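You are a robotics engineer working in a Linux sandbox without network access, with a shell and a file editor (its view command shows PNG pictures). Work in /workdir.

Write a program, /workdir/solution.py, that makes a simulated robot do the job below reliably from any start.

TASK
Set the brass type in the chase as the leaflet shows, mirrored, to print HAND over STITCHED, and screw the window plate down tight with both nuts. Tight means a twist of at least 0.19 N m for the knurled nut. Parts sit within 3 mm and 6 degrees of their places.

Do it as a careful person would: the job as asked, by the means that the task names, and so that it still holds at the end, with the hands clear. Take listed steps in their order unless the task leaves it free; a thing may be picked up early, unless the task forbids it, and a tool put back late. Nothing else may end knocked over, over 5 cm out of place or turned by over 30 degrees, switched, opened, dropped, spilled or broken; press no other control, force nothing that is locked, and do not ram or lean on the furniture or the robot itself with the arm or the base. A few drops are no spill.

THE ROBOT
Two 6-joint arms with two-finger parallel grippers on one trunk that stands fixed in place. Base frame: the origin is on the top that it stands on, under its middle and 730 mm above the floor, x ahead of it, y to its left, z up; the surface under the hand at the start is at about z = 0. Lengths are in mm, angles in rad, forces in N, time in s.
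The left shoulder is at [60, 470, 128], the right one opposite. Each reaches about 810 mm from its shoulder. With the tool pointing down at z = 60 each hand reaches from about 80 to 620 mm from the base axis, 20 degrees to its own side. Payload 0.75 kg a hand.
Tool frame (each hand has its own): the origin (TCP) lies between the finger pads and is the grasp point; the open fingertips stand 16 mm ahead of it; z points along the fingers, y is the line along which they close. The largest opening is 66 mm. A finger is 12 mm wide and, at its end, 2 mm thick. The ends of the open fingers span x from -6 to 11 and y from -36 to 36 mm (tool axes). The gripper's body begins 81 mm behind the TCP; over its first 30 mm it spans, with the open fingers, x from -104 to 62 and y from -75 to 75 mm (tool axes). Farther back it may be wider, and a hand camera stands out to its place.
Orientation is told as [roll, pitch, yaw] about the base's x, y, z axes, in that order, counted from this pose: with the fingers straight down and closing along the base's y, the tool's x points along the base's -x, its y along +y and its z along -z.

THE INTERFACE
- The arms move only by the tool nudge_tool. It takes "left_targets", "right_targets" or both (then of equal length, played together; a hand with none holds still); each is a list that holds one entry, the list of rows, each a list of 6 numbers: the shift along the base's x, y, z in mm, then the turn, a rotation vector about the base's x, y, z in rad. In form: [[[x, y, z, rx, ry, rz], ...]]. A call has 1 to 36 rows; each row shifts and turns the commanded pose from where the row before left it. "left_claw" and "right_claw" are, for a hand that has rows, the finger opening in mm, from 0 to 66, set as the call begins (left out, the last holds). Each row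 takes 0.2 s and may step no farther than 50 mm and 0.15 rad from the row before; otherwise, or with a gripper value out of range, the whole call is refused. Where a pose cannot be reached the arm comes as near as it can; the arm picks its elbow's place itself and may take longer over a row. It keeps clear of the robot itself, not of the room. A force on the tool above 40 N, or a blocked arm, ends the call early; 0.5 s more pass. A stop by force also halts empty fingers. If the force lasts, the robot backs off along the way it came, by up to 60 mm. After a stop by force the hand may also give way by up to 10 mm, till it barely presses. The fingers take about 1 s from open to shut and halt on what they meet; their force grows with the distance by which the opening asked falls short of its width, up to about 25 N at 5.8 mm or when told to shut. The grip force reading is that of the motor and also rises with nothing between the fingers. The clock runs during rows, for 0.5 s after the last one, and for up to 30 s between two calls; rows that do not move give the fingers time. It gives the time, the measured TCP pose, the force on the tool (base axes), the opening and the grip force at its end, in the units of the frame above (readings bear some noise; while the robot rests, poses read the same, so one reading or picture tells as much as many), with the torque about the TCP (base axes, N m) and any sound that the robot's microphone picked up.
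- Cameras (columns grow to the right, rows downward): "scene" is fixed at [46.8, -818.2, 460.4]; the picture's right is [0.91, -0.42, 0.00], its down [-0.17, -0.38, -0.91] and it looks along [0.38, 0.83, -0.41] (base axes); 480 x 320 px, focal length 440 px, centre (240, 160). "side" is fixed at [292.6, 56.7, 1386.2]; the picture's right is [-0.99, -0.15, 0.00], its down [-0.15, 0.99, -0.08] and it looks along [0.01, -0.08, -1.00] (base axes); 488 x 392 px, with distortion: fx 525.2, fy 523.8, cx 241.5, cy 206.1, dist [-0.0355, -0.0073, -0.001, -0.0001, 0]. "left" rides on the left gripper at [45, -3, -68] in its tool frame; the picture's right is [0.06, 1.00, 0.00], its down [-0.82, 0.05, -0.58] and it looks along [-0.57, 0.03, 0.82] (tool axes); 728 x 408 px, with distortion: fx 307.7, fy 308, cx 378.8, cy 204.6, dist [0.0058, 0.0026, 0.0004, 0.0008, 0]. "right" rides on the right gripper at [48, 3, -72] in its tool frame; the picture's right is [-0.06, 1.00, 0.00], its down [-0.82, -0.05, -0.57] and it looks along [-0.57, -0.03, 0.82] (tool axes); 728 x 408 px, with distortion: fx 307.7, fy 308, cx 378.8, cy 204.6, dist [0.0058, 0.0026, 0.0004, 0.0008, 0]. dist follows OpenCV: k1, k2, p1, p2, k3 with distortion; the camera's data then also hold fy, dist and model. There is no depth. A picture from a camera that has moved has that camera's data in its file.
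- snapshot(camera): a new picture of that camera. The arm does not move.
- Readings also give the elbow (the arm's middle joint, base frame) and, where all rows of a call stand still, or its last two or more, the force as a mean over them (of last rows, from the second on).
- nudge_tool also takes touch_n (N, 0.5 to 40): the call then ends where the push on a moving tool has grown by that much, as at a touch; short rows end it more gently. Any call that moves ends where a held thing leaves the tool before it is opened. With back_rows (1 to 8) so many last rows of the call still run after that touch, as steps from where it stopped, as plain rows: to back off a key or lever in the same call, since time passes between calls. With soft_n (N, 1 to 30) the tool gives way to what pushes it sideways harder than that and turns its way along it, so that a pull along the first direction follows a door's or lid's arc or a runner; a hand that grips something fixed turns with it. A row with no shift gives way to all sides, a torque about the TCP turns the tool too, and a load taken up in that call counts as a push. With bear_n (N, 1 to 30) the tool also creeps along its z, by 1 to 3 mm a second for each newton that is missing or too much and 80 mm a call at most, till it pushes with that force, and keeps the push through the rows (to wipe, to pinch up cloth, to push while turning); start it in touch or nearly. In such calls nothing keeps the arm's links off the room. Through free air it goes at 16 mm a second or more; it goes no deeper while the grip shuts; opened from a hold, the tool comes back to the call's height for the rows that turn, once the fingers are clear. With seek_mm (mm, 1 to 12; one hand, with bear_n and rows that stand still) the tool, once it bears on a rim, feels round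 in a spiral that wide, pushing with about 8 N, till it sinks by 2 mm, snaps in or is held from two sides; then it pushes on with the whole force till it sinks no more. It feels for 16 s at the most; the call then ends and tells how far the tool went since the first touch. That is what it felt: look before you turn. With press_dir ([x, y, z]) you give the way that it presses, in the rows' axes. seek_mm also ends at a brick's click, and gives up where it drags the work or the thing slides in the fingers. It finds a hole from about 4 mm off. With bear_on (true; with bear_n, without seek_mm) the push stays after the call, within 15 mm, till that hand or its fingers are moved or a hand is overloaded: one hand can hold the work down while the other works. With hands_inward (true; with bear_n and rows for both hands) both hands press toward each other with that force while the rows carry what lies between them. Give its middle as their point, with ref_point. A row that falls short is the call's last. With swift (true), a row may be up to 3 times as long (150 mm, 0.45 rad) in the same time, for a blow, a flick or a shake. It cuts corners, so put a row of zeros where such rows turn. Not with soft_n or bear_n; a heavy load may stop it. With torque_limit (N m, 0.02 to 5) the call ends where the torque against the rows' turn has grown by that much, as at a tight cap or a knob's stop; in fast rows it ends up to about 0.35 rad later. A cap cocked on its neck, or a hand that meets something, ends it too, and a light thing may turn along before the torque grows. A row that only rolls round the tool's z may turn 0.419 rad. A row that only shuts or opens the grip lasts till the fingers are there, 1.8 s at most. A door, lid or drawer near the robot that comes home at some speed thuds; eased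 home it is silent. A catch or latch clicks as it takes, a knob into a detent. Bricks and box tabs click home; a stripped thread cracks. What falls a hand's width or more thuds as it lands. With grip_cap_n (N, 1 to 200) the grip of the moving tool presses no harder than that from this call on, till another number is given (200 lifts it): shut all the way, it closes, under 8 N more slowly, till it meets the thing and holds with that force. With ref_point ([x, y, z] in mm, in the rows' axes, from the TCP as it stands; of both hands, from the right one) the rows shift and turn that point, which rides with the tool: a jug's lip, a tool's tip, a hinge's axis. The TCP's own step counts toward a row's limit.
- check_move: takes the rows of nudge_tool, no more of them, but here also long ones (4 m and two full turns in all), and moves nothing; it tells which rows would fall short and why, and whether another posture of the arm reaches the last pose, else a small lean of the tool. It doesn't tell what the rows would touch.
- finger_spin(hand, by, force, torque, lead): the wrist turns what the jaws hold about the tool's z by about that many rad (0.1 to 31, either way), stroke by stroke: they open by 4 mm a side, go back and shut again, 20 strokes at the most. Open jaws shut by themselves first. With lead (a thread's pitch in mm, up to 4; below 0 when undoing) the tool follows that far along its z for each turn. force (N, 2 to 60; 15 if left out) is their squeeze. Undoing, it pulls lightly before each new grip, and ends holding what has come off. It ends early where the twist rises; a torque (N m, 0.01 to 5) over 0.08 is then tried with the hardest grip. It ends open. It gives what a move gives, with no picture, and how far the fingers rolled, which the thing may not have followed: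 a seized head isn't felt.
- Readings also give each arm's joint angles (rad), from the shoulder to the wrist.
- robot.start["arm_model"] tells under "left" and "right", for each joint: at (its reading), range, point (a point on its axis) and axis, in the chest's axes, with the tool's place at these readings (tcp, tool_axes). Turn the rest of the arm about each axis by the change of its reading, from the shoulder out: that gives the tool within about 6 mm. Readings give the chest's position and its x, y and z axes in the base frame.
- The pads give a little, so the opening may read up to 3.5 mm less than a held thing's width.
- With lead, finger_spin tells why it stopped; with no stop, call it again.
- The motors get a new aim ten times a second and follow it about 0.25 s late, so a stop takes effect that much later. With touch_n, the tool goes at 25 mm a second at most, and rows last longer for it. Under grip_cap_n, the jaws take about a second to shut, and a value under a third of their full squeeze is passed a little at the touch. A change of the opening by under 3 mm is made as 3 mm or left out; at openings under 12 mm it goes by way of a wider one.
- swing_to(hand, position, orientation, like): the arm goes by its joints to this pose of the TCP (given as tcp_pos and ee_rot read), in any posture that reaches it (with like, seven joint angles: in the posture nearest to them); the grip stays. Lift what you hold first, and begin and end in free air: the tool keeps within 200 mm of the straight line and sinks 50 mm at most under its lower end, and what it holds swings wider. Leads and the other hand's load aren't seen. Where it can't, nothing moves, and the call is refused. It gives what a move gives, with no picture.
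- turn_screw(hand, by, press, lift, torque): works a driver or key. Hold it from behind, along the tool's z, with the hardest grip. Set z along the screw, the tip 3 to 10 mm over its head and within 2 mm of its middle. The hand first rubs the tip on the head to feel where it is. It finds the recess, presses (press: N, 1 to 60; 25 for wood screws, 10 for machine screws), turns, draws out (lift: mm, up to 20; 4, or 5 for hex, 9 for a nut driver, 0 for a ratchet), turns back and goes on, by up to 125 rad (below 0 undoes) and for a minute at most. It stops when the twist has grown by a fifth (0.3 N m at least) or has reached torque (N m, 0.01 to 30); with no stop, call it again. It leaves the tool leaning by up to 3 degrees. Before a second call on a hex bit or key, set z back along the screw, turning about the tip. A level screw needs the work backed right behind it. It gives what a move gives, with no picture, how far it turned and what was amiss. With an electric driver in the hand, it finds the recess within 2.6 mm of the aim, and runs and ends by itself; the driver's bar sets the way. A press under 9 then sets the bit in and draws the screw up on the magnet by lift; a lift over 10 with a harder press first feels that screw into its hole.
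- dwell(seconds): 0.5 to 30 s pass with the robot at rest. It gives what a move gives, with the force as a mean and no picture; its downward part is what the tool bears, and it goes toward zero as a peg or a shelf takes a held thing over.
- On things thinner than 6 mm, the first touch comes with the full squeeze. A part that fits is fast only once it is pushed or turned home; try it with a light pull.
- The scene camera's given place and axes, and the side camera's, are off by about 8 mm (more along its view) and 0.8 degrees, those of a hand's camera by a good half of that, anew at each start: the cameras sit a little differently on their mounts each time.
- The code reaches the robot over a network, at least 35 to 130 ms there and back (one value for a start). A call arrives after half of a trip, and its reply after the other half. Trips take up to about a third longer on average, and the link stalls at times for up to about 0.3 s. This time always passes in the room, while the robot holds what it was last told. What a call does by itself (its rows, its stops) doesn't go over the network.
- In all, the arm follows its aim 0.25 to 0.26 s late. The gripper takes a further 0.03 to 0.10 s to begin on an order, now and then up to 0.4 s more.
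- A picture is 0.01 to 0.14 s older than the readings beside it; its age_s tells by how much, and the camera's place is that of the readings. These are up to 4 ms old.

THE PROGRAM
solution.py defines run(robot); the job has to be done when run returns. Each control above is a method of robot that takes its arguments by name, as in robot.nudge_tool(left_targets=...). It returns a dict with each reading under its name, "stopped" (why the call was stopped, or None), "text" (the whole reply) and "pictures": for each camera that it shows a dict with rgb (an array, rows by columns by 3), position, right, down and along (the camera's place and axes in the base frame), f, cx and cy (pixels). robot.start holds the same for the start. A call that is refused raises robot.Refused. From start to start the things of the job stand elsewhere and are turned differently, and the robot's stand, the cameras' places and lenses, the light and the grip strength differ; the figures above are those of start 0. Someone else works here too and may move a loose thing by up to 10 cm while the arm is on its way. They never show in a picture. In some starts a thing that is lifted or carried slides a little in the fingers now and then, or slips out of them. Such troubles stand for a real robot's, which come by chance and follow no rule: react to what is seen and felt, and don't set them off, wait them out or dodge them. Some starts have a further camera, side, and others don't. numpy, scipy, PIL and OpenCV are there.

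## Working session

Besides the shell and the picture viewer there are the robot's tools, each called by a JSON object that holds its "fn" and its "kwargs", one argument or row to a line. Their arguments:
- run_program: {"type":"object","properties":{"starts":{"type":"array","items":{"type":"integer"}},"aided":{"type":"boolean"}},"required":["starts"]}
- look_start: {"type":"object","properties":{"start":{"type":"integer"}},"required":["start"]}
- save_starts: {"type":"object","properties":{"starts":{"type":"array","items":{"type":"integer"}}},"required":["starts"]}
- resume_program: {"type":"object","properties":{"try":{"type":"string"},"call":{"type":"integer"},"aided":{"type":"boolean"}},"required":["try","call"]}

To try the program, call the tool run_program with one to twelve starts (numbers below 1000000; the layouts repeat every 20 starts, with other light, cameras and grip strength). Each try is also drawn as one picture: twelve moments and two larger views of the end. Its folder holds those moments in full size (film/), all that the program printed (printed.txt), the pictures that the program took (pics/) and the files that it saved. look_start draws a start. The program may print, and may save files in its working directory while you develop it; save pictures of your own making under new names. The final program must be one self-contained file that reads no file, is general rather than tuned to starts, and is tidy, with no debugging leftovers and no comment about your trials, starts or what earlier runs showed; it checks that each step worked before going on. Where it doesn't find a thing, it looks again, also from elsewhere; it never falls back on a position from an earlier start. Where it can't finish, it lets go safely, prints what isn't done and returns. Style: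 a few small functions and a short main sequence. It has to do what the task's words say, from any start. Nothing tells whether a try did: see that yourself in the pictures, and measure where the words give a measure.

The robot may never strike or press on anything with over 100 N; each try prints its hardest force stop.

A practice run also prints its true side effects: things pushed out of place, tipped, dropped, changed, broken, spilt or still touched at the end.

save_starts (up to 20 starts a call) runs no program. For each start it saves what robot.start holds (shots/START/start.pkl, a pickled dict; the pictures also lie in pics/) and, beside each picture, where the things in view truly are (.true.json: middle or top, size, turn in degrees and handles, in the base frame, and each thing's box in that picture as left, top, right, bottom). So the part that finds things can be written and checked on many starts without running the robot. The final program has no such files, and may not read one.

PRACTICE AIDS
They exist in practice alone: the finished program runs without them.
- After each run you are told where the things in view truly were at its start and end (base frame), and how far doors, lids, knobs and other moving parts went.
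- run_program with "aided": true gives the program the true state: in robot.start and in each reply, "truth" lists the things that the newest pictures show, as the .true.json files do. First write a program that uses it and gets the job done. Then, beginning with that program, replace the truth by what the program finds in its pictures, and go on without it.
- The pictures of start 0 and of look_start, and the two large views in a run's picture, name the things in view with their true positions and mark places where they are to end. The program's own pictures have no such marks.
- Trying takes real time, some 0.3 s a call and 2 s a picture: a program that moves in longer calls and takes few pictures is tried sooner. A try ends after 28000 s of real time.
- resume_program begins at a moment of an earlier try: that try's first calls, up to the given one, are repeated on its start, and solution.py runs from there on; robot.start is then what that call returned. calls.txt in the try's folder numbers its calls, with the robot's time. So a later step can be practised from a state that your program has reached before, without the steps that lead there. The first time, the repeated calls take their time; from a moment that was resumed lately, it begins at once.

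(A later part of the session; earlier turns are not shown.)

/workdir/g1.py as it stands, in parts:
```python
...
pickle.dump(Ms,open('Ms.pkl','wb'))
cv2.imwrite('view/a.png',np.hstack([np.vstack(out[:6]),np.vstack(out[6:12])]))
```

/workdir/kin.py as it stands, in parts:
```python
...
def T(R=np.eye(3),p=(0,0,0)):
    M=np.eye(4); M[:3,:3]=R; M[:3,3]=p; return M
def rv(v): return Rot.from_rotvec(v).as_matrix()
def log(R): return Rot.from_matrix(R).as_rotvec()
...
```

```bash
cd /workdir
mkdir -p src; cat > src/a_geom.py <<'E'
import cv2
import numpy as np
from scipy.spatial.transform import Rotation

PI = np.pi
X, Y, Z = np.eye(3)
HANDS = ("left", "right")


# ---------------------------------------------------------------- geometry

def rot(vector):
    return cv2.Rodrigues(np.asarray(vector, float))[0]


def rotvec(matrix):
    return Rotation.from_matrix(matrix[:3, :3]).as_rotvec()


def frame(axes=np.eye(3), origin=(0, 0, 0)):
    pose = np.eye(4)
    pose[:3, :3], pose[:3, 3] = axes, origin
    return pose


def shift(x=0.0, y=0.0, z=0.0):
    return frame(origin=(x, y, z))


def turn(vector):
    return frame(rot(vector))


def inv(pose):
    return frame(pose[:3, :3].T, -pose[:3, :3].T @ pose[:3, 3])


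def apply(pose, points):
    return np.asarray(points, float) @ pose[:3, :3].T + pose[:3, 3]


def moved(pose, step):
    """The pose shifted by step[:3] and turned by step[3:] about its origin, in base axes."""
    return frame(rot(step[3:]) @ pose[:3, :3], pose[:3, 3] + step[:3])


def between(a, b):
    """The step that takes pose a to pose b."""
    return np.r_[b[:3, 3] - a[:3, 3], rotvec(b[:3, :3] @ a[:3, :3].T)]


def norm(vector):
    return np.linalg.norm(vector, axis=-1)


def unit(vector):
    return vector / np.maximum(norm(vector), 1e-9)[..., None]


def heading(pose):
    return np.arctan2(pose[1, 0], pose[0, 0])


def upright(x, y, z, yaw):
    return frame(rot(Z * yaw), (x, y, z))


def grid(*axes):
    return np.stack(np.meshgrid(*axes, indexing="ij"), -1).reshape(-1, len(axes))
E
cat > src/b_shapes.py <<'E'


# ---------------------------------------------------------------- shapes

# An edge between two materials shows in the first colour channel in which their levels differ.
CHANNELS = np.array([[-.33, -.33, -.33], [.5, .5, -1], [1, -.5, -.5], [-1.5, 2, -.5], [.33, .33, .33]])
DARK, GOLD, RED, GREEN, LIGHT = range(5)
GROUND, BRASS, GILT, INK, STEEL, PIT, ALLOY, BLACK = range(8)
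LEVELS = np.array([[0, 0, 0, 1, 1], [0, 1, 0, 0, 0], [0, 1, 0, 0, 1], [0, 0, 0, 0, 1],
                   [0, 0, 0, 0, 1], [0, 0, 0, 0, 0], [0, 0, 0, 0, 2], [1, 0, 0, 0, 0]])


def box(x0, x1, y0, y1):
    return np.array([[x0, y0], [x1, y0], [x1, y1], [x0, y1]], float)


def circle(radius, x=0.0, corners=20):
    angle = np.arange(corners) * 2 * PI / corners
    return np.c_[x + radius * np.cos(angle), radius * np.sin(angle)]


def along(a, b, step):
    """Points on a segment, clear of its ends, each with the segment's direction."""
    length = norm(b - a)
    count = max(1, int(length / step))
    share = (np.arange(count) + 0.5) / count
    return np.c_[a + share[:, None] * (b - a), np.tile((b - a) / length, (count, 1))]


def outline(polygon, z, step):
    ring = np.c_[polygon, np.full(len(polygon), z)]
    return np.vstack([along(a, b, step) for a, b in zip(ring, np.roll(ring, -1, 0))])


class Shape:
    """Upright prisms (polygon, bottom, top, top material, side material) and marks on level faces."""

    def __init__(self, prisms, step):
        self.parts, edges = [], []
        for polygon, low, high, top, side in prisms:
            sides = np.c_[unit(np.roll(polygon, -1, 0) - polygon) @ [[0, -1], [1, 0]], np.zeros(len(polygon))]
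            offsets = np.r_[(sides[:, :2] * polygon).sum(1), high, -low]
            self.parts.append((np.vstack([sides, Z, -Z]), offsets, np.r_[[side] * len(polygon), top, side]))
            edges += [outline(polygon, low, step), outline(polygon, high, step)]
            edges += [along(np.r_[p, low], np.r_[p, high], step) for p in polygon]
        self.edges = np.vstack(edges)
        self.radius = norm(self.edges[:, :3]).max() + step
        self.marks = np.zeros((0, 7))

    def mark(self, points, channel):
        """Add an outline whose channel is higher on its left, seen from the side that +z points to."""
        self.marks = np.vstack([self.marks, np.c_[points, np.full(len(points), channel)]])
        return self


def cast(eye, rays, bodies):
    """Distance to the first surface along each ray, and its material."""
    depth, material = np.full(len(rays), 1e4), np.full(len(rays), GROUND)
    for shape, pose in bodies:
        to_middle = pose[:3, 3] - eye
        near = np.flatnonzero(to_middle @ to_middle - (rays @ to_middle) ** 2 < shape.radius ** 2)
        if not len(near):
            continue
        start, local = apply(inv(pose), eye), rays[near] @ pose[:3, :3]
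        for normals, offsets, materials in shape.parts:
            slope = local @ normals.T
            reach = (offsets - normals @ start) / np.where(abs(slope) < 1e-9, 1e-9, slope)
            entries = np.where(slope < 0, reach, -1e9)
            face, entry = entries.argmax(1), entries.max(1)
            hit = (entry < np.where(slope >= 0, reach, 1e9).min(1)) & (entry > 0) & (entry < depth[near])
            lit = np.where((materials == BRASS) & (normals @ pose[2, :3] > 0.85), GILT, materials)
            depth[near[hit]], material[near[hit]] = entry[hit], lit[face[hit]]
    return depth, material
E
cat > src/d_view.py <<'E'


# ---------------------------------------------------------------- pictures

def sample(image, pixels):
    flat = np.asarray(pixels, np.float32).reshape(-1, 2)
    rows = np.zeros((-(-len(flat) // 1024) * 1024 or 1024, 2), np.float32)
    rows[:len(flat)] = flat
    values = cv2.remap(image, rows.reshape(-1, 1024, 2), None, cv2.INTER_LINEAR, borderMode=cv2.BORDER_REPLICATE)
    return values.reshape(len(rows), -1)[:len(flat)].reshape(np.shape(pixels)[:-1] + image.shape[2:])


class View:
    """A hand camera's picture, undistorted and colour balanced, with the camera's pose."""

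    def __init__(self, picture):
        self.focal = np.array([picture["f"], picture.get("fy", picture["f"])])
        self.centre = np.array([picture["cx"], picture["cy"]])
        matrix = np.r_[np.c_[np.diag(self.focal), self.centre], [Z]]
        rgb = cv2.undistort(picture["rgb"], matrix, np.asarray(picture.get("dist", np.zeros(5)), float))
        rgb = cv2.GaussianBlur(rgb.astype(np.float32), (0, 0), 0.6)
        few = rgb[4:-4:4, 4:-4:4].reshape(-1, 3)
        tint = few / (few.mean(1, keepdims=True) + 1)
        grey = few[(abs(tint[:, 1] - tint[:, ::2].mean(1)) < 0.08) & (abs(tint[:, 0] - tint[:, 2]) < 0.3)].mean(0)
        self.rgb = rgb * np.float32(grey.mean() / grey * 100 / np.percentile(few.mean(1), 75))
        self.light = self.rgb.mean(2)
        self.size = np.array(rgb.shape[1::-1])
        self.hidden = np.zeros(rgb.shape[:2], np.uint8)
        axes = np.array([picture["right"], picture["down"], picture["along"]]).T
        self.pose = frame(rot(rotvec(axes)), picture["position"])

    @property
    def eye(self):
        return self.pose[:3, 3]

    def project(self, points):
        local = apply(inv(self.pose), points)
        return local[..., :2] / np.maximum(local[..., 2:], 1) * self.focal + self.centre

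    def rays(self, pixels):
        flat = (np.asarray(pixels, float) - self.centre) / self.focal
        return unit(np.concatenate([flat, np.ones_like(flat[..., :1])], -1) @ self.pose[:3, :3].T)

    def on_level(self, pixels, z):
        rays = self.rays(pixels)
        return self.eye + rays * (z - self.eye[2]) / np.minimum(rays[..., 2:], -0.05)

    def shows(self, pixels):
        inside = ((pixels > 4) & (pixels < self.size - 5)).all(-1)
        return inside & (sample(self.hidden, pixels) == 0)


def expected_edges(view, shape, pose, others):
    """The shape's points that should show as edges, with the picture's normal and colour channel for each."""
    local = np.vstack([shape.edges, shape.marks[:, :6]])
    points, ways = apply(pose, local[:, :3]), local[:, 3:] @ pose[:3, :3].T
    pixels = view.project(points)
    normals = unit(view.project(points + 0.2 * ways) - pixels) @ [[0, -1], [1, 0]]
    distance = norm(points - view.eye)
    bodies = [(shape, pose), *others]
    (d0, m0), (d1, m1) = (cast(view.eye, view.rays(pixels + s * normals), bodies) for s in (0.7, -0.7))
    clear = cast(view.eye, view.rays(pixels), bodies)[0] > distance - 0.3
    contrast = LEVELS[m0] - LEVELS[m1]
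    channel = (contrast != 0).argmax(1)
    sign = np.sign(contrast[np.arange(len(points)), channel])
    sign[np.minimum(abs(d0 - distance), abs(d1 - distance)) > 4] = 0
    count = len(shape.edges)
    channel[count:] = shape.marks[:, 6]
    sign[count:] = (view.eye - points[count:]) @ pose[:3, 2] > 0.25 * distance[count:]
    keep = (sign != 0) & clear & view.shows(pixels)
    return local[keep, :3], (normals * sign[:, None])[keep], channel[keep]


def find_edges(view, pixels, normals, channel, span):
    """Offset along each normal of the clearest step in colour within the span, and whether it is one."""
    offsets = np.arange(-span - 1, span + 1.01, 0.5)
    sideways = normals @ [[0, 1], [-1, 0]]
    spots = pixels[:, None] + normals[:, None] * offsets[:, None]
    colour = np.mean([sample(view.rgb, spots + s * sideways[:, None]) for s in (-1.5, 0, 1.5)], 0)
    profile = np.einsum("nkc,nc->nk", colour, CHANNELS[channel])
    rise, middles = profile[:, 3:] - profile[:, :-3], (offsets[3:] + offsets[:-3]) / 2
    best = np.clip((rise * (1 - 0.4 * (middles / (span + 1)) ** 2)).argmax(1), 1, len(middles) - 2)
    a, b, c = (rise[np.arange(len(best)), best + k] for k in (-1, 0, 1))
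    offset = middles[best] + 0.25 * np.clip((a - c) / np.minimum(a - 2 * b + c, -1e-6), -2, 2)
    strong = b > 3 + 0.04 * colour.mean((1, 2))
    return offset, strong & view.shows(pixels + normals * offset[:, None])


def fit(view, shape, guess, spread, others=(), spans=(5, 3, 2, 2), start=None):
    """Move the shape onto its edges in the picture. The spread is that of the guess, in base axes.

    Returns the pose, the share of the expected edge points that were found, and their number.
    """
    pose, stiffness = (guess if start is None else start), np.diag(1 / np.square(spread, dtype=float))
    for span in spans:
        local, normals, channel = expected_edges(view, shape, pose, others)
        if len(local) < 12:
            return pose, 0.0, 0
        pixels = view.project(apply(pose, local))
        offset, valid = find_edges(view, pixels, normals, channel, span)
        targets = pixels + normals * offset[:, None]
        for scale in (span / 2, span / 4, span / 5):
            points = apply(pose, local)
            pixels = view.project(points)
            error = ((targets - pixels) * normals).sum(1)
            slope = np.stack([((view.project(points + 0.1 * a) - pixels) * normals).sum(1) for a in (X, Y, Z)], 1) * 10
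            jacobian = np.c_[slope, np.cross(points - pose[:3, 3], slope)]
            weighted = jacobian.T * (valid / (1 + (error / scale) ** 2) / max(1, scale) ** 2)
            pull = weighted @ error + stiffness @ between(pose, guess)
            pose = moved(pose, np.linalg.solve(weighted @ jacobian + stiffness, pull))
    found = valid & (abs(error) < 0.8)
    return pose, found.mean(), found.sum()
E
cat > dev.py <<'E'
import glob,pickle,time
for _f in sorted(glob.glob('/workdir/src/[a-w]_*.py')): exec(compile(open(_f).read(),_f,'exec'))
np.set_printoptions(precision=2,suppress=True,linewidth=190)
def show(im): return np.clip(255*(np.maximum(im[...,::-1],0)/230.)**0.7,0,255).astype(np.uint8)
def draw(v,bodies,box=None,sc=4,others=()):
    if box is None:
        c=v.project(bodies[0][1][:3,3]).astype(int); box=(c[0]-45,c[1]-45,c[0]+45,c[1]+45)
    x0,y0,x1,y1=box; im=cv2.copyMakeBorder(show(v.rgb),300,300,300,300,0)[max(0,y0+300):y1+300,max(0,x0+300):x1+300]
    if im.shape[:2]!=(y1-y0,x1-x0): im=np.zeros((y1-y0,x1-x0,3),np.uint8)
    im=cv2.resize(im,None,fx=sc,fy=sc,interpolation=cv2.INTER_CUBIC)
    for i,(sh,p) in enumerate(bodies):
        l,n,ch=expected_edges(v,sh,p,[b for j,b in enumerate(bodies) if j!=i]+list(others))
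        for u,c in zip((v.project(apply(p,l))-[x0,y0]+.5)*sc-.5,ch): cv2.circle(im,tuple((u*16).astype(int)),16 if sc>1.5 else 8,[(255,255,0),(255,0,0),(0,255,255),(0,255,0),(0,0,255)][c],-1,cv2.LINE_AA,4)
    return im
def sheet(ims,cols,out='view/a.png'):
    ims=list(ims);H=max(i.shape[0] for i in ims);W=max(i.shape[1] for i in ims)
    ims=[cv2.copyMakeBorder(i,0,H-i.shape[0],0,W-i.shape[1],0) for i in ims]
    while len(ims)%cols: ims.append(ims[0]*0)
    cv2.imwrite(out,np.vstack([np.hstack(ims[i:i+cols]) for i in range(0,len(ims),cols)]))
def label(im,t): cv2.putText(im,str(t),(3,14),0,0.5,(255,255,255),3); cv2.putText(im,str(t),(3,14),0,0.5,(0,0,0),1); return im
E
cat > b1.py <<'E'
from dev import *
def blk(w=15,d=15,fd=20,fh=4.5,h=21.5,top=INK): return Shape([(box(-w/2,w/2,-fd/2,fd/2),0,fh,BRASS,BRASS),(box(-w/2,w/2,-d/2,d/2),0,h,top,BRASS)],1.2)
if __name__=='__main__':
  out=[];R=[]
  for s in (5,10,13,16):
    L=pickle.load(open(f'runs/006_start{s}/log.pkl','rb')); th=[t for t in L[0]['o']['truth'] if 'block' in t['name']]
    for l in L:
        if l['kind']!='snap' or 'block' not in l['tag']: continue
        v=View(l['o']['pictures'][l['h']]); p=np.array(l['rd'][l['h']+'_tcp_pos'])
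        t=min((t for t in th if t['name']==l['tag']),key=lambda t:norm(np.array(t['centre'][:2])-p[:2]))
        if t['tilt']: continue
        sh=blk(h=19,top=BRASS) if 'blank' in t['name'] else blk()
        g=upright(*t['centre'][:2],15,np.radians(t['yaw']))
        r=v.rgb; m=(((r[...,0]+r[...,1])/2-r[...,2])/(v.light+10)>0.4).astype(np.uint8); m=cv2.morphologyEx(m,cv2.MORPH_CLOSE,np.ones((9,9)))
        n,lab,st,cen=cv2.connectedComponentsWithStats(m); u=v.project(g[:3,3]+Z*12); k=min((k for k in range(1,n) if st[k,4]>300),key=lambda k:norm(cen[k]-u))
        best=None
        for dz in(0,10,20):
            c=v.on_level(cen[k],27+dz); g2=g.copy(); g2[:3,3]=c-Z*12
            P,q,nn=fit(v,sh,g2,[20,20,20,.03,.03,.1],spans=(6,4,3,2,2))
            if best is None or q>best[1]: best=P,q,nn
        P,q,nn=best; R.append((s,l['h'],t['name'],v,P,q,g))
        if len(out)<24 and s in (5,13): out.append(label(draw(v,[(sh,P)],sc=3),'%.2f'%q))
        print(s,l['h'][0],t['name'][:9],t['centre'][:2],'q%.2f'%q,between(g,P)*[1,1,1,57,57,57]) if len(R)%3==0 else 0
  sheet(out,6); pickle.dump([(s,h,n,v.rgb,v.pose,v.focal,v.centre,P,q,g) for s,h,n,v,P,q,g in R],open('blk.pkl','wb'))
E
time python3 b1.py
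```

```text
5 l letter c  [276.0, 272.0] q0.71 [-8.06 -5.6  -6.35 -1.44 -0.11  5.39]
5 l letter i  [343.0, 231.0] q0.61 [-7.32 -3.7  -4.73 -1.66  0.6   6.56]
5 r letter t  [287.0, -273.0] q0.73 [-0.67  7.99  0.74  2.1   0.17 -1.17]
5 r blank spa [350.0, -142.0] q0.75 [-1.57  7.8  -1.17  2.3   3.03 -0.38]
10 l letter a  [240.0, 358.0] q0.65 [  2.13  -0.21 -12.49  -1.68   0.07   3.42]
10 l letter h  [347.0, 215.0] q0.76 [  3.14   0.13 -13.46  -0.61   0.69   5.49]
10 r letter t  [361.0, -279.0] q0.74 [ 2.76  7.07 -5.04  1.06 -3.56 -0.22]
10 r letter s  [378.0, -118.0] q0.67 [  1.15  13.16 -10.08  -1.33  -3.75  -2.07]
10 r letter d  [355.0, -77.0] q0.64 [-0.27 14.24 -9.94 -0.2  -3.43 -2.3 ]
13 l letter a  [376.0, 393.0] q0.62 [-10.92   8.19   4.31   2.27   3.42   3.18]
13 l letter d  [377.0, 230.0] q0.62 [-4.15 19.52  1.35  0.92  2.65  1.98]
13 l blank spa [371.0, 99.0] q0.77 [ 1.53 25.11  0.53  1.88 -0.3   2.35]
13 r letter t  [361.0, -220.0] q0.77 [ 0.04 -0.97 -1.7   0.56 -3.07  5.87]
13 r letter n  [387.0, -53.0] q0.74 [ 0.57  1.85 -7.89  0.25 -0.9   6.37]
16 l letter h  [394.0, 317.0] q0.68 [ 2.88  8.13 -5.72  2.05 -0.3  -4.13]
16 l letter d  [356.0, 203.0] q0.63 [ 7.56  7.07 -5.85  3.72 -2.07 -1.2 ]
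16 r letter t  [373.0, -291.0] q0.68 [ 4.53 -8.06 -7.56 -0.46 -0.56  3.34]
16 r letter n  [382.0, -165.0] q0.78 [ 5.01 -6.96 -5.85 -0.5  -0.41  3.33]
16 r blank spa [425.0, -127.0] q0.78 [ 4.54 -6.99 -4.05  0.08 -0.29  2.68]
real	0m3.355s
user	0m2.749s
sys	0m0.844s
```

View /workdir/view/a.png

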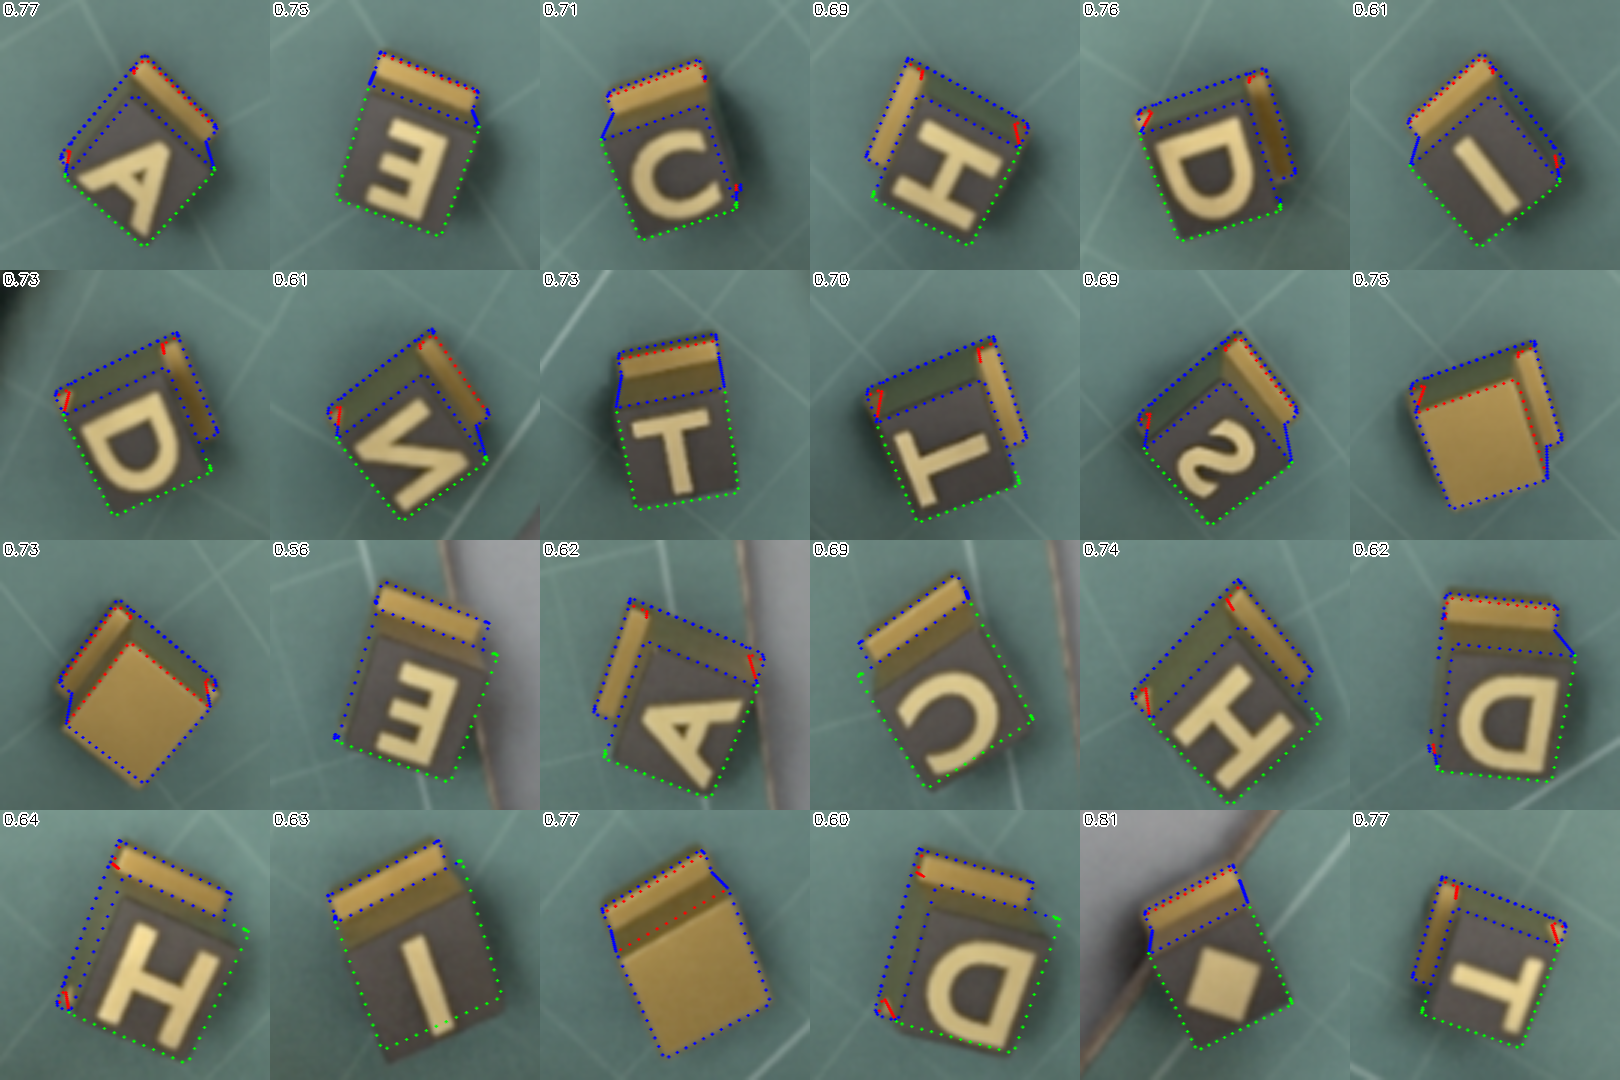

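```bash
cd /workdir; cat > b2.py <<'E'
from dev import *
def blk(w=15,d=15,fd=20,fh=4.5,h=21.5,top=INK): return Shape([(box(-w/2,w/2,-fd/2,fd/2),0,fh,BRASS,BRASS),(box(-w/2,w/2,-d/2,d/2),fh,h,top,BRASS)],1.2)
def mk(rgb,pose,f,c):
    v=View.__new__(View); v.rgb=rgb;v.pose=pose;v.focal=f;v.centre=c;v.light=rgb.mean(2);v.size=np.array([728,408]);v.hidden=(cv2.dilate((v.light<42).astype(np.uint8),np.ones((3,3)))*0); return v
B=pickle.load(open('blk.pkl','rb')); obs=[]
TH={s:[t for t in pickle.load(open(f'shots/{s}/start.pkl','rb')).get('truth',[])] for s in(5,10,13,16)}
TH={s:[t for t in pickle.load(open(f'runs/006_start{s}/log.pkl','rb'))[0]['o']['truth'] if 'block' in t['name'] and not t['tilt']] for s in(5,10,13,16)}
for s,h,n,rgb,pose,f,c,P,q,g in B:
    v=mk(rgb,g@inv(P)@pose,f,c)
    for t in TH[s]:
        G=upright(*t['centre'][:2],t['foot_top_z'][0],np.radians(t['yaw'])); u=v.project(G[:3,3]+Z*12); d=norm(G[:3,3]-v.eye)
        if d>215 or not(25<u[1]<380 and 30<u[0]<700) or (u[1]>100 and abs(u[0]-379)>70+(u[1]-150)*0.3): continue
        sh=blk(h=19,top=BRASS) if 'blank' in t['name'] else blk(); best=None
        for dx,dy in grid([-3,0,3],[-3,0,3]):
            Q,qq,nn=fit(v,sh,G,[8,8,5,.03,.03,.08],spans=(6,4,2,2),start=shift(dx,dy)@G)
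            if best is None or qq>best[1]: best=Q,qq
        if best[1]>0.68: obs.append([t['name'],v,best[0],np.degrees(np.arccos(unit(v.eye-G[:3,3])[2]))])
print(len(obs),np.histogram([o[3] for o in obs],[0,10,20,30,40,50,70])[0])
p=np.array([15,15,20,4.5,21.5,19.])
def shp(p,n): return blk(*p[:4],h=p[5],top=BRASS) if 'blank' in n else blk(*p[:5])
for it in range(5):
    H=np.zeros((6,6));b=np.zeros(6);qs=[]
    for o in obs:
        n,v,P,_=o; sh=shp(p,n); P,q,_=fit(v,sh,P,[8,8,5,.03,.03,.08],spans=(2,2)); o[2]=P; qs.append(q)
        l,nr,ch=expected_edges(v,sh,P,[]); px=v.project(apply(P,l)); e,ok=find_edges(v,px,nr,ch,1.5); pts=apply(P,l)
        sl=np.stack([((v.project(pts+0.1*a)-px)*nr).sum(1) for a in (X,Y,Z)],1)*10; J=np.c_[sl,np.cross(pts-P[:3,3],sl)]; sl=sl@P[:3,:3]
        hh=p[5] if 'blank' in n else p[4]; foot=(abs(l[:,1])>p[1]/2+.01); 
        D=np.c_[sl[:,0]*l[:,0]/p[0],sl[:,1]*l[:,1]/p[1]*~foot,sl[:,1]*np.sign(l[:,1])/2*(abs(l[:,1])>p[2]/2-.01),sl[:,2]*(abs(l[:,2]-p[3])<.01),sl[:,2]*(l[:,2]>hh-.01)*('blank' not in n),sl[:,2]*(l[:,2]>hh-.01)*('blank' in n)]
        w=ok/(1+(e/.4)**2); A=J.T*w@J+np.diag([0,0,0,1e3,1e3,0]); K=np.eye(len(e))*w-(J*w[:,None])@np.linalg.solve(A,J.T*w)
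        H+=D.T@K@D; b+=D.T@K@e
    H[2,2]+=1e6; p=p+np.linalg.solve(H,b); print(p,np.mean(qs))
pickle.dump([(n,v.rgb,v.pose,v.focal,v.centre,P,a) for n,v,P,a in obs],open('blk2.pkl','wb'))
sheet([label(draw(v,[(shp(p,n),P)],sc=3),'%d'%a) for n,v,P,a in sorted(obs,key=lambda o:-o[3])[8:32:2]],6)
E
time python3 b2.py
```

```text
85 [ 4 42 15 17  7  0]
[15.06 14.69 20.    4.62 21.76 19.04] 0.770525095231516
[15.09 14.49 20.    4.71 21.98 19.12] 0.8157776397043902
[15.1  14.38 20.    4.8  22.17 19.17] 0.8294558179121782
[15.09 14.33 20.    4.87 22.3  19.17] 0.8327886409861784
[15.09 14.31 20.    4.94 22.45 19.21] 0.8337260504142815
real	0m9.664s
user	0m9.265s
sys	0m0.595s
```

View /workdir/view/a.png

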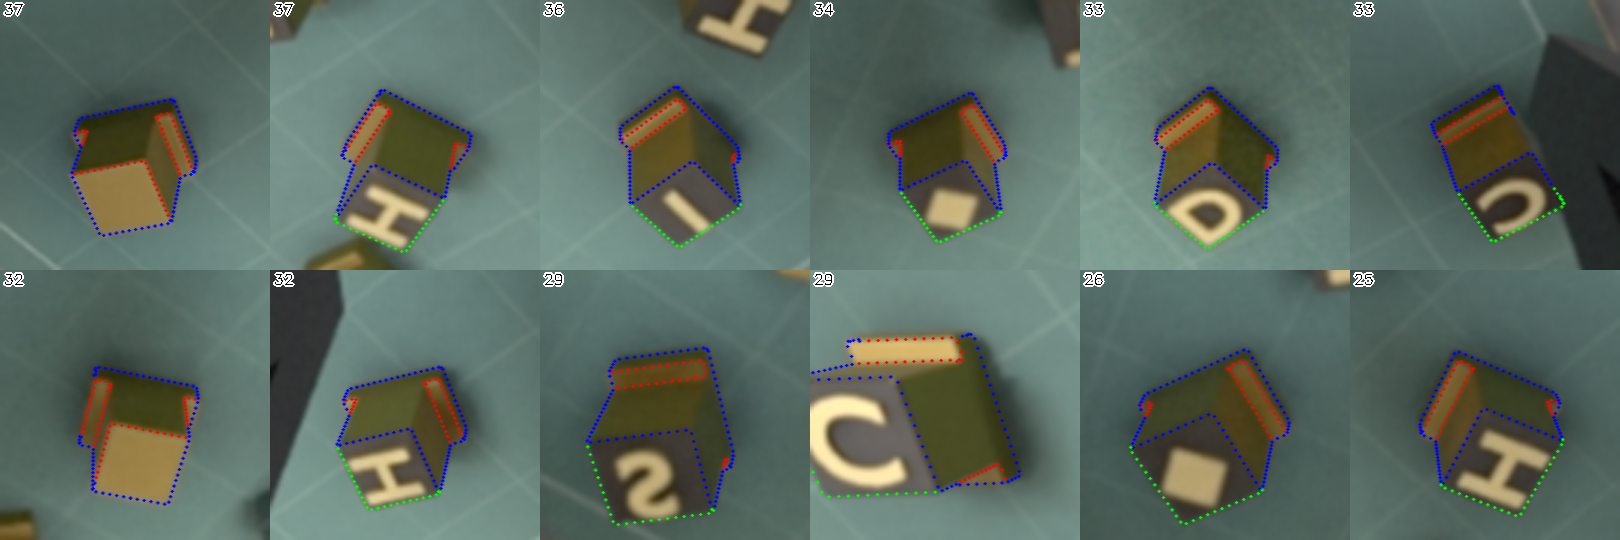

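```bash
cd /workdir && ls -la . src runs && wc -l src/* *.py
```

```text
.:
total 372928
drwxr-xr-x  8 agent agent      4096 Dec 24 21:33 .
drwxr-xr-x 22 root  root       4096 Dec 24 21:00 ..
-rw-r--r--  1 agent agent      4010 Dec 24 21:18 Ms.pkl
-rw-r--r--  1 agent agent      1709 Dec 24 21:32 b1.py
-rw-r--r--  1 agent agent      2739 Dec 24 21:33 b2.py
-rw-r--r--  1 agent agent      1350 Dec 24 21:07 base0.py
-rw-r--r--  1 agent agent      1377 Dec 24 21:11 base1.py
-rw-r--r--  1 agent agent 203202581 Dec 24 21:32 blk.pkl
-rw-r--r--  1 agent agent 178246734 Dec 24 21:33 blk2.pkl
-rw-r--r--  1 agent agent       834 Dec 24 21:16 crop.py
-rw-r--r--  1 agent agent      1503 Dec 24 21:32 dev.py
-rw-r--r--  1 agent agent      3169 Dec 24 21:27 f1.py
-rw-r--r--  1 agent agent      3383 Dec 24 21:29 f2.py
-rw-r--r--  1 agent agent       192 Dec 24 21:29 fg.npy
-rw-r--r--  1 agent agent      4429 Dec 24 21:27 fing.pkl
-rw-r--r--  1 agent agent      1288 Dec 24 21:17 g1.py
-rw-r--r--  1 agent agent      2530 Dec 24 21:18 g2.py
-rw-r--r--  1 agent agent      1588 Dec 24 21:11 kin.py
-rw-r--r--  1 agent agent    297152 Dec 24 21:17 mask1.npy
-rw-r--r--  1 agent agent      1083 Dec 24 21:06 mont.py
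drwxr-xr-x  2 agent agent      4096 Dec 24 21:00 pics
drwxr-xr-x 10 agent agent      4096 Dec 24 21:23 runs
-rw-r--r--  1 agent agent       643 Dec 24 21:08 sheet.py
drwxr-xr-x 22 agent agent      4096 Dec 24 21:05 shots
-rw-r--r--  1 agent agent      3971 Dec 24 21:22 solution.py
drwxr-xr-x  2 agent agent      4096 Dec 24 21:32 src
drwxr-xr-x  3 agent agent      4096 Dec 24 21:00 start0
-rw-r--r--  1 agent agent       655 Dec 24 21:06 tab.py
drwxr-xr-x  2 agent agent      4096 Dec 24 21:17 view
-rw-r--r--  1 agent agent      3164 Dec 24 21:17 vis0.py

runs:
total 40
drwxr-xr-x 10 agent agent 4096 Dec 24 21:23 .
drwxr-xr-x  8 agent agent 4096 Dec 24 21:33 ..
drwxr-xr-x  3 agent agent 4096 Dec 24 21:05 002_start1
drwxr-xr-x  4 agent agent 4096 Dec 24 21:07 003_start1
drwxr-xr-x  4 agent agent 4096 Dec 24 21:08 004_start1
drwxr-xr-x  4 agent agent 4096 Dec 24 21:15 005_start1
drwxr-xr-x  4 agent agent 4096 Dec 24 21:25 006_start10
drwxr-xr-x  4 agent agent 4096 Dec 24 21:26 006_start13
drwxr-xr-x  4 agent agent 4096 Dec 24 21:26 006_start16
drwxr-xr-x  4 agent agent 4096 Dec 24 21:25 006_start5

src:
total 24
drwxr-xr-x 2 agent agent 4096 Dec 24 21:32 .
drwxr-xr-x 8 agent agent 4096 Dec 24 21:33 ..
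-rw-r--r-- 1 agent agent 1504 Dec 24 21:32 a_geom.py
-rw-r--r-- 1 agent agent 3454 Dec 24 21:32 b_shapes.py
-rw-r--r-- 1 agent agent 5919 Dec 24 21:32 d_view.py
   69 src/a_geom.py
   73 src/b_shapes.py
  112 src/d_view.py
   24 b1.py
   33 b2.py
   25 base0.py
   23 base1.py
   13 crop.py
   20 dev.py
   60 f1.py
   58 f2.py
   22 g1.py
   43 g2.py
   34 kin.py
   18 mont.py
   11 sheet.py
   77 solution.py
   13 tab.py
   51 vis0.py
  779 total
```

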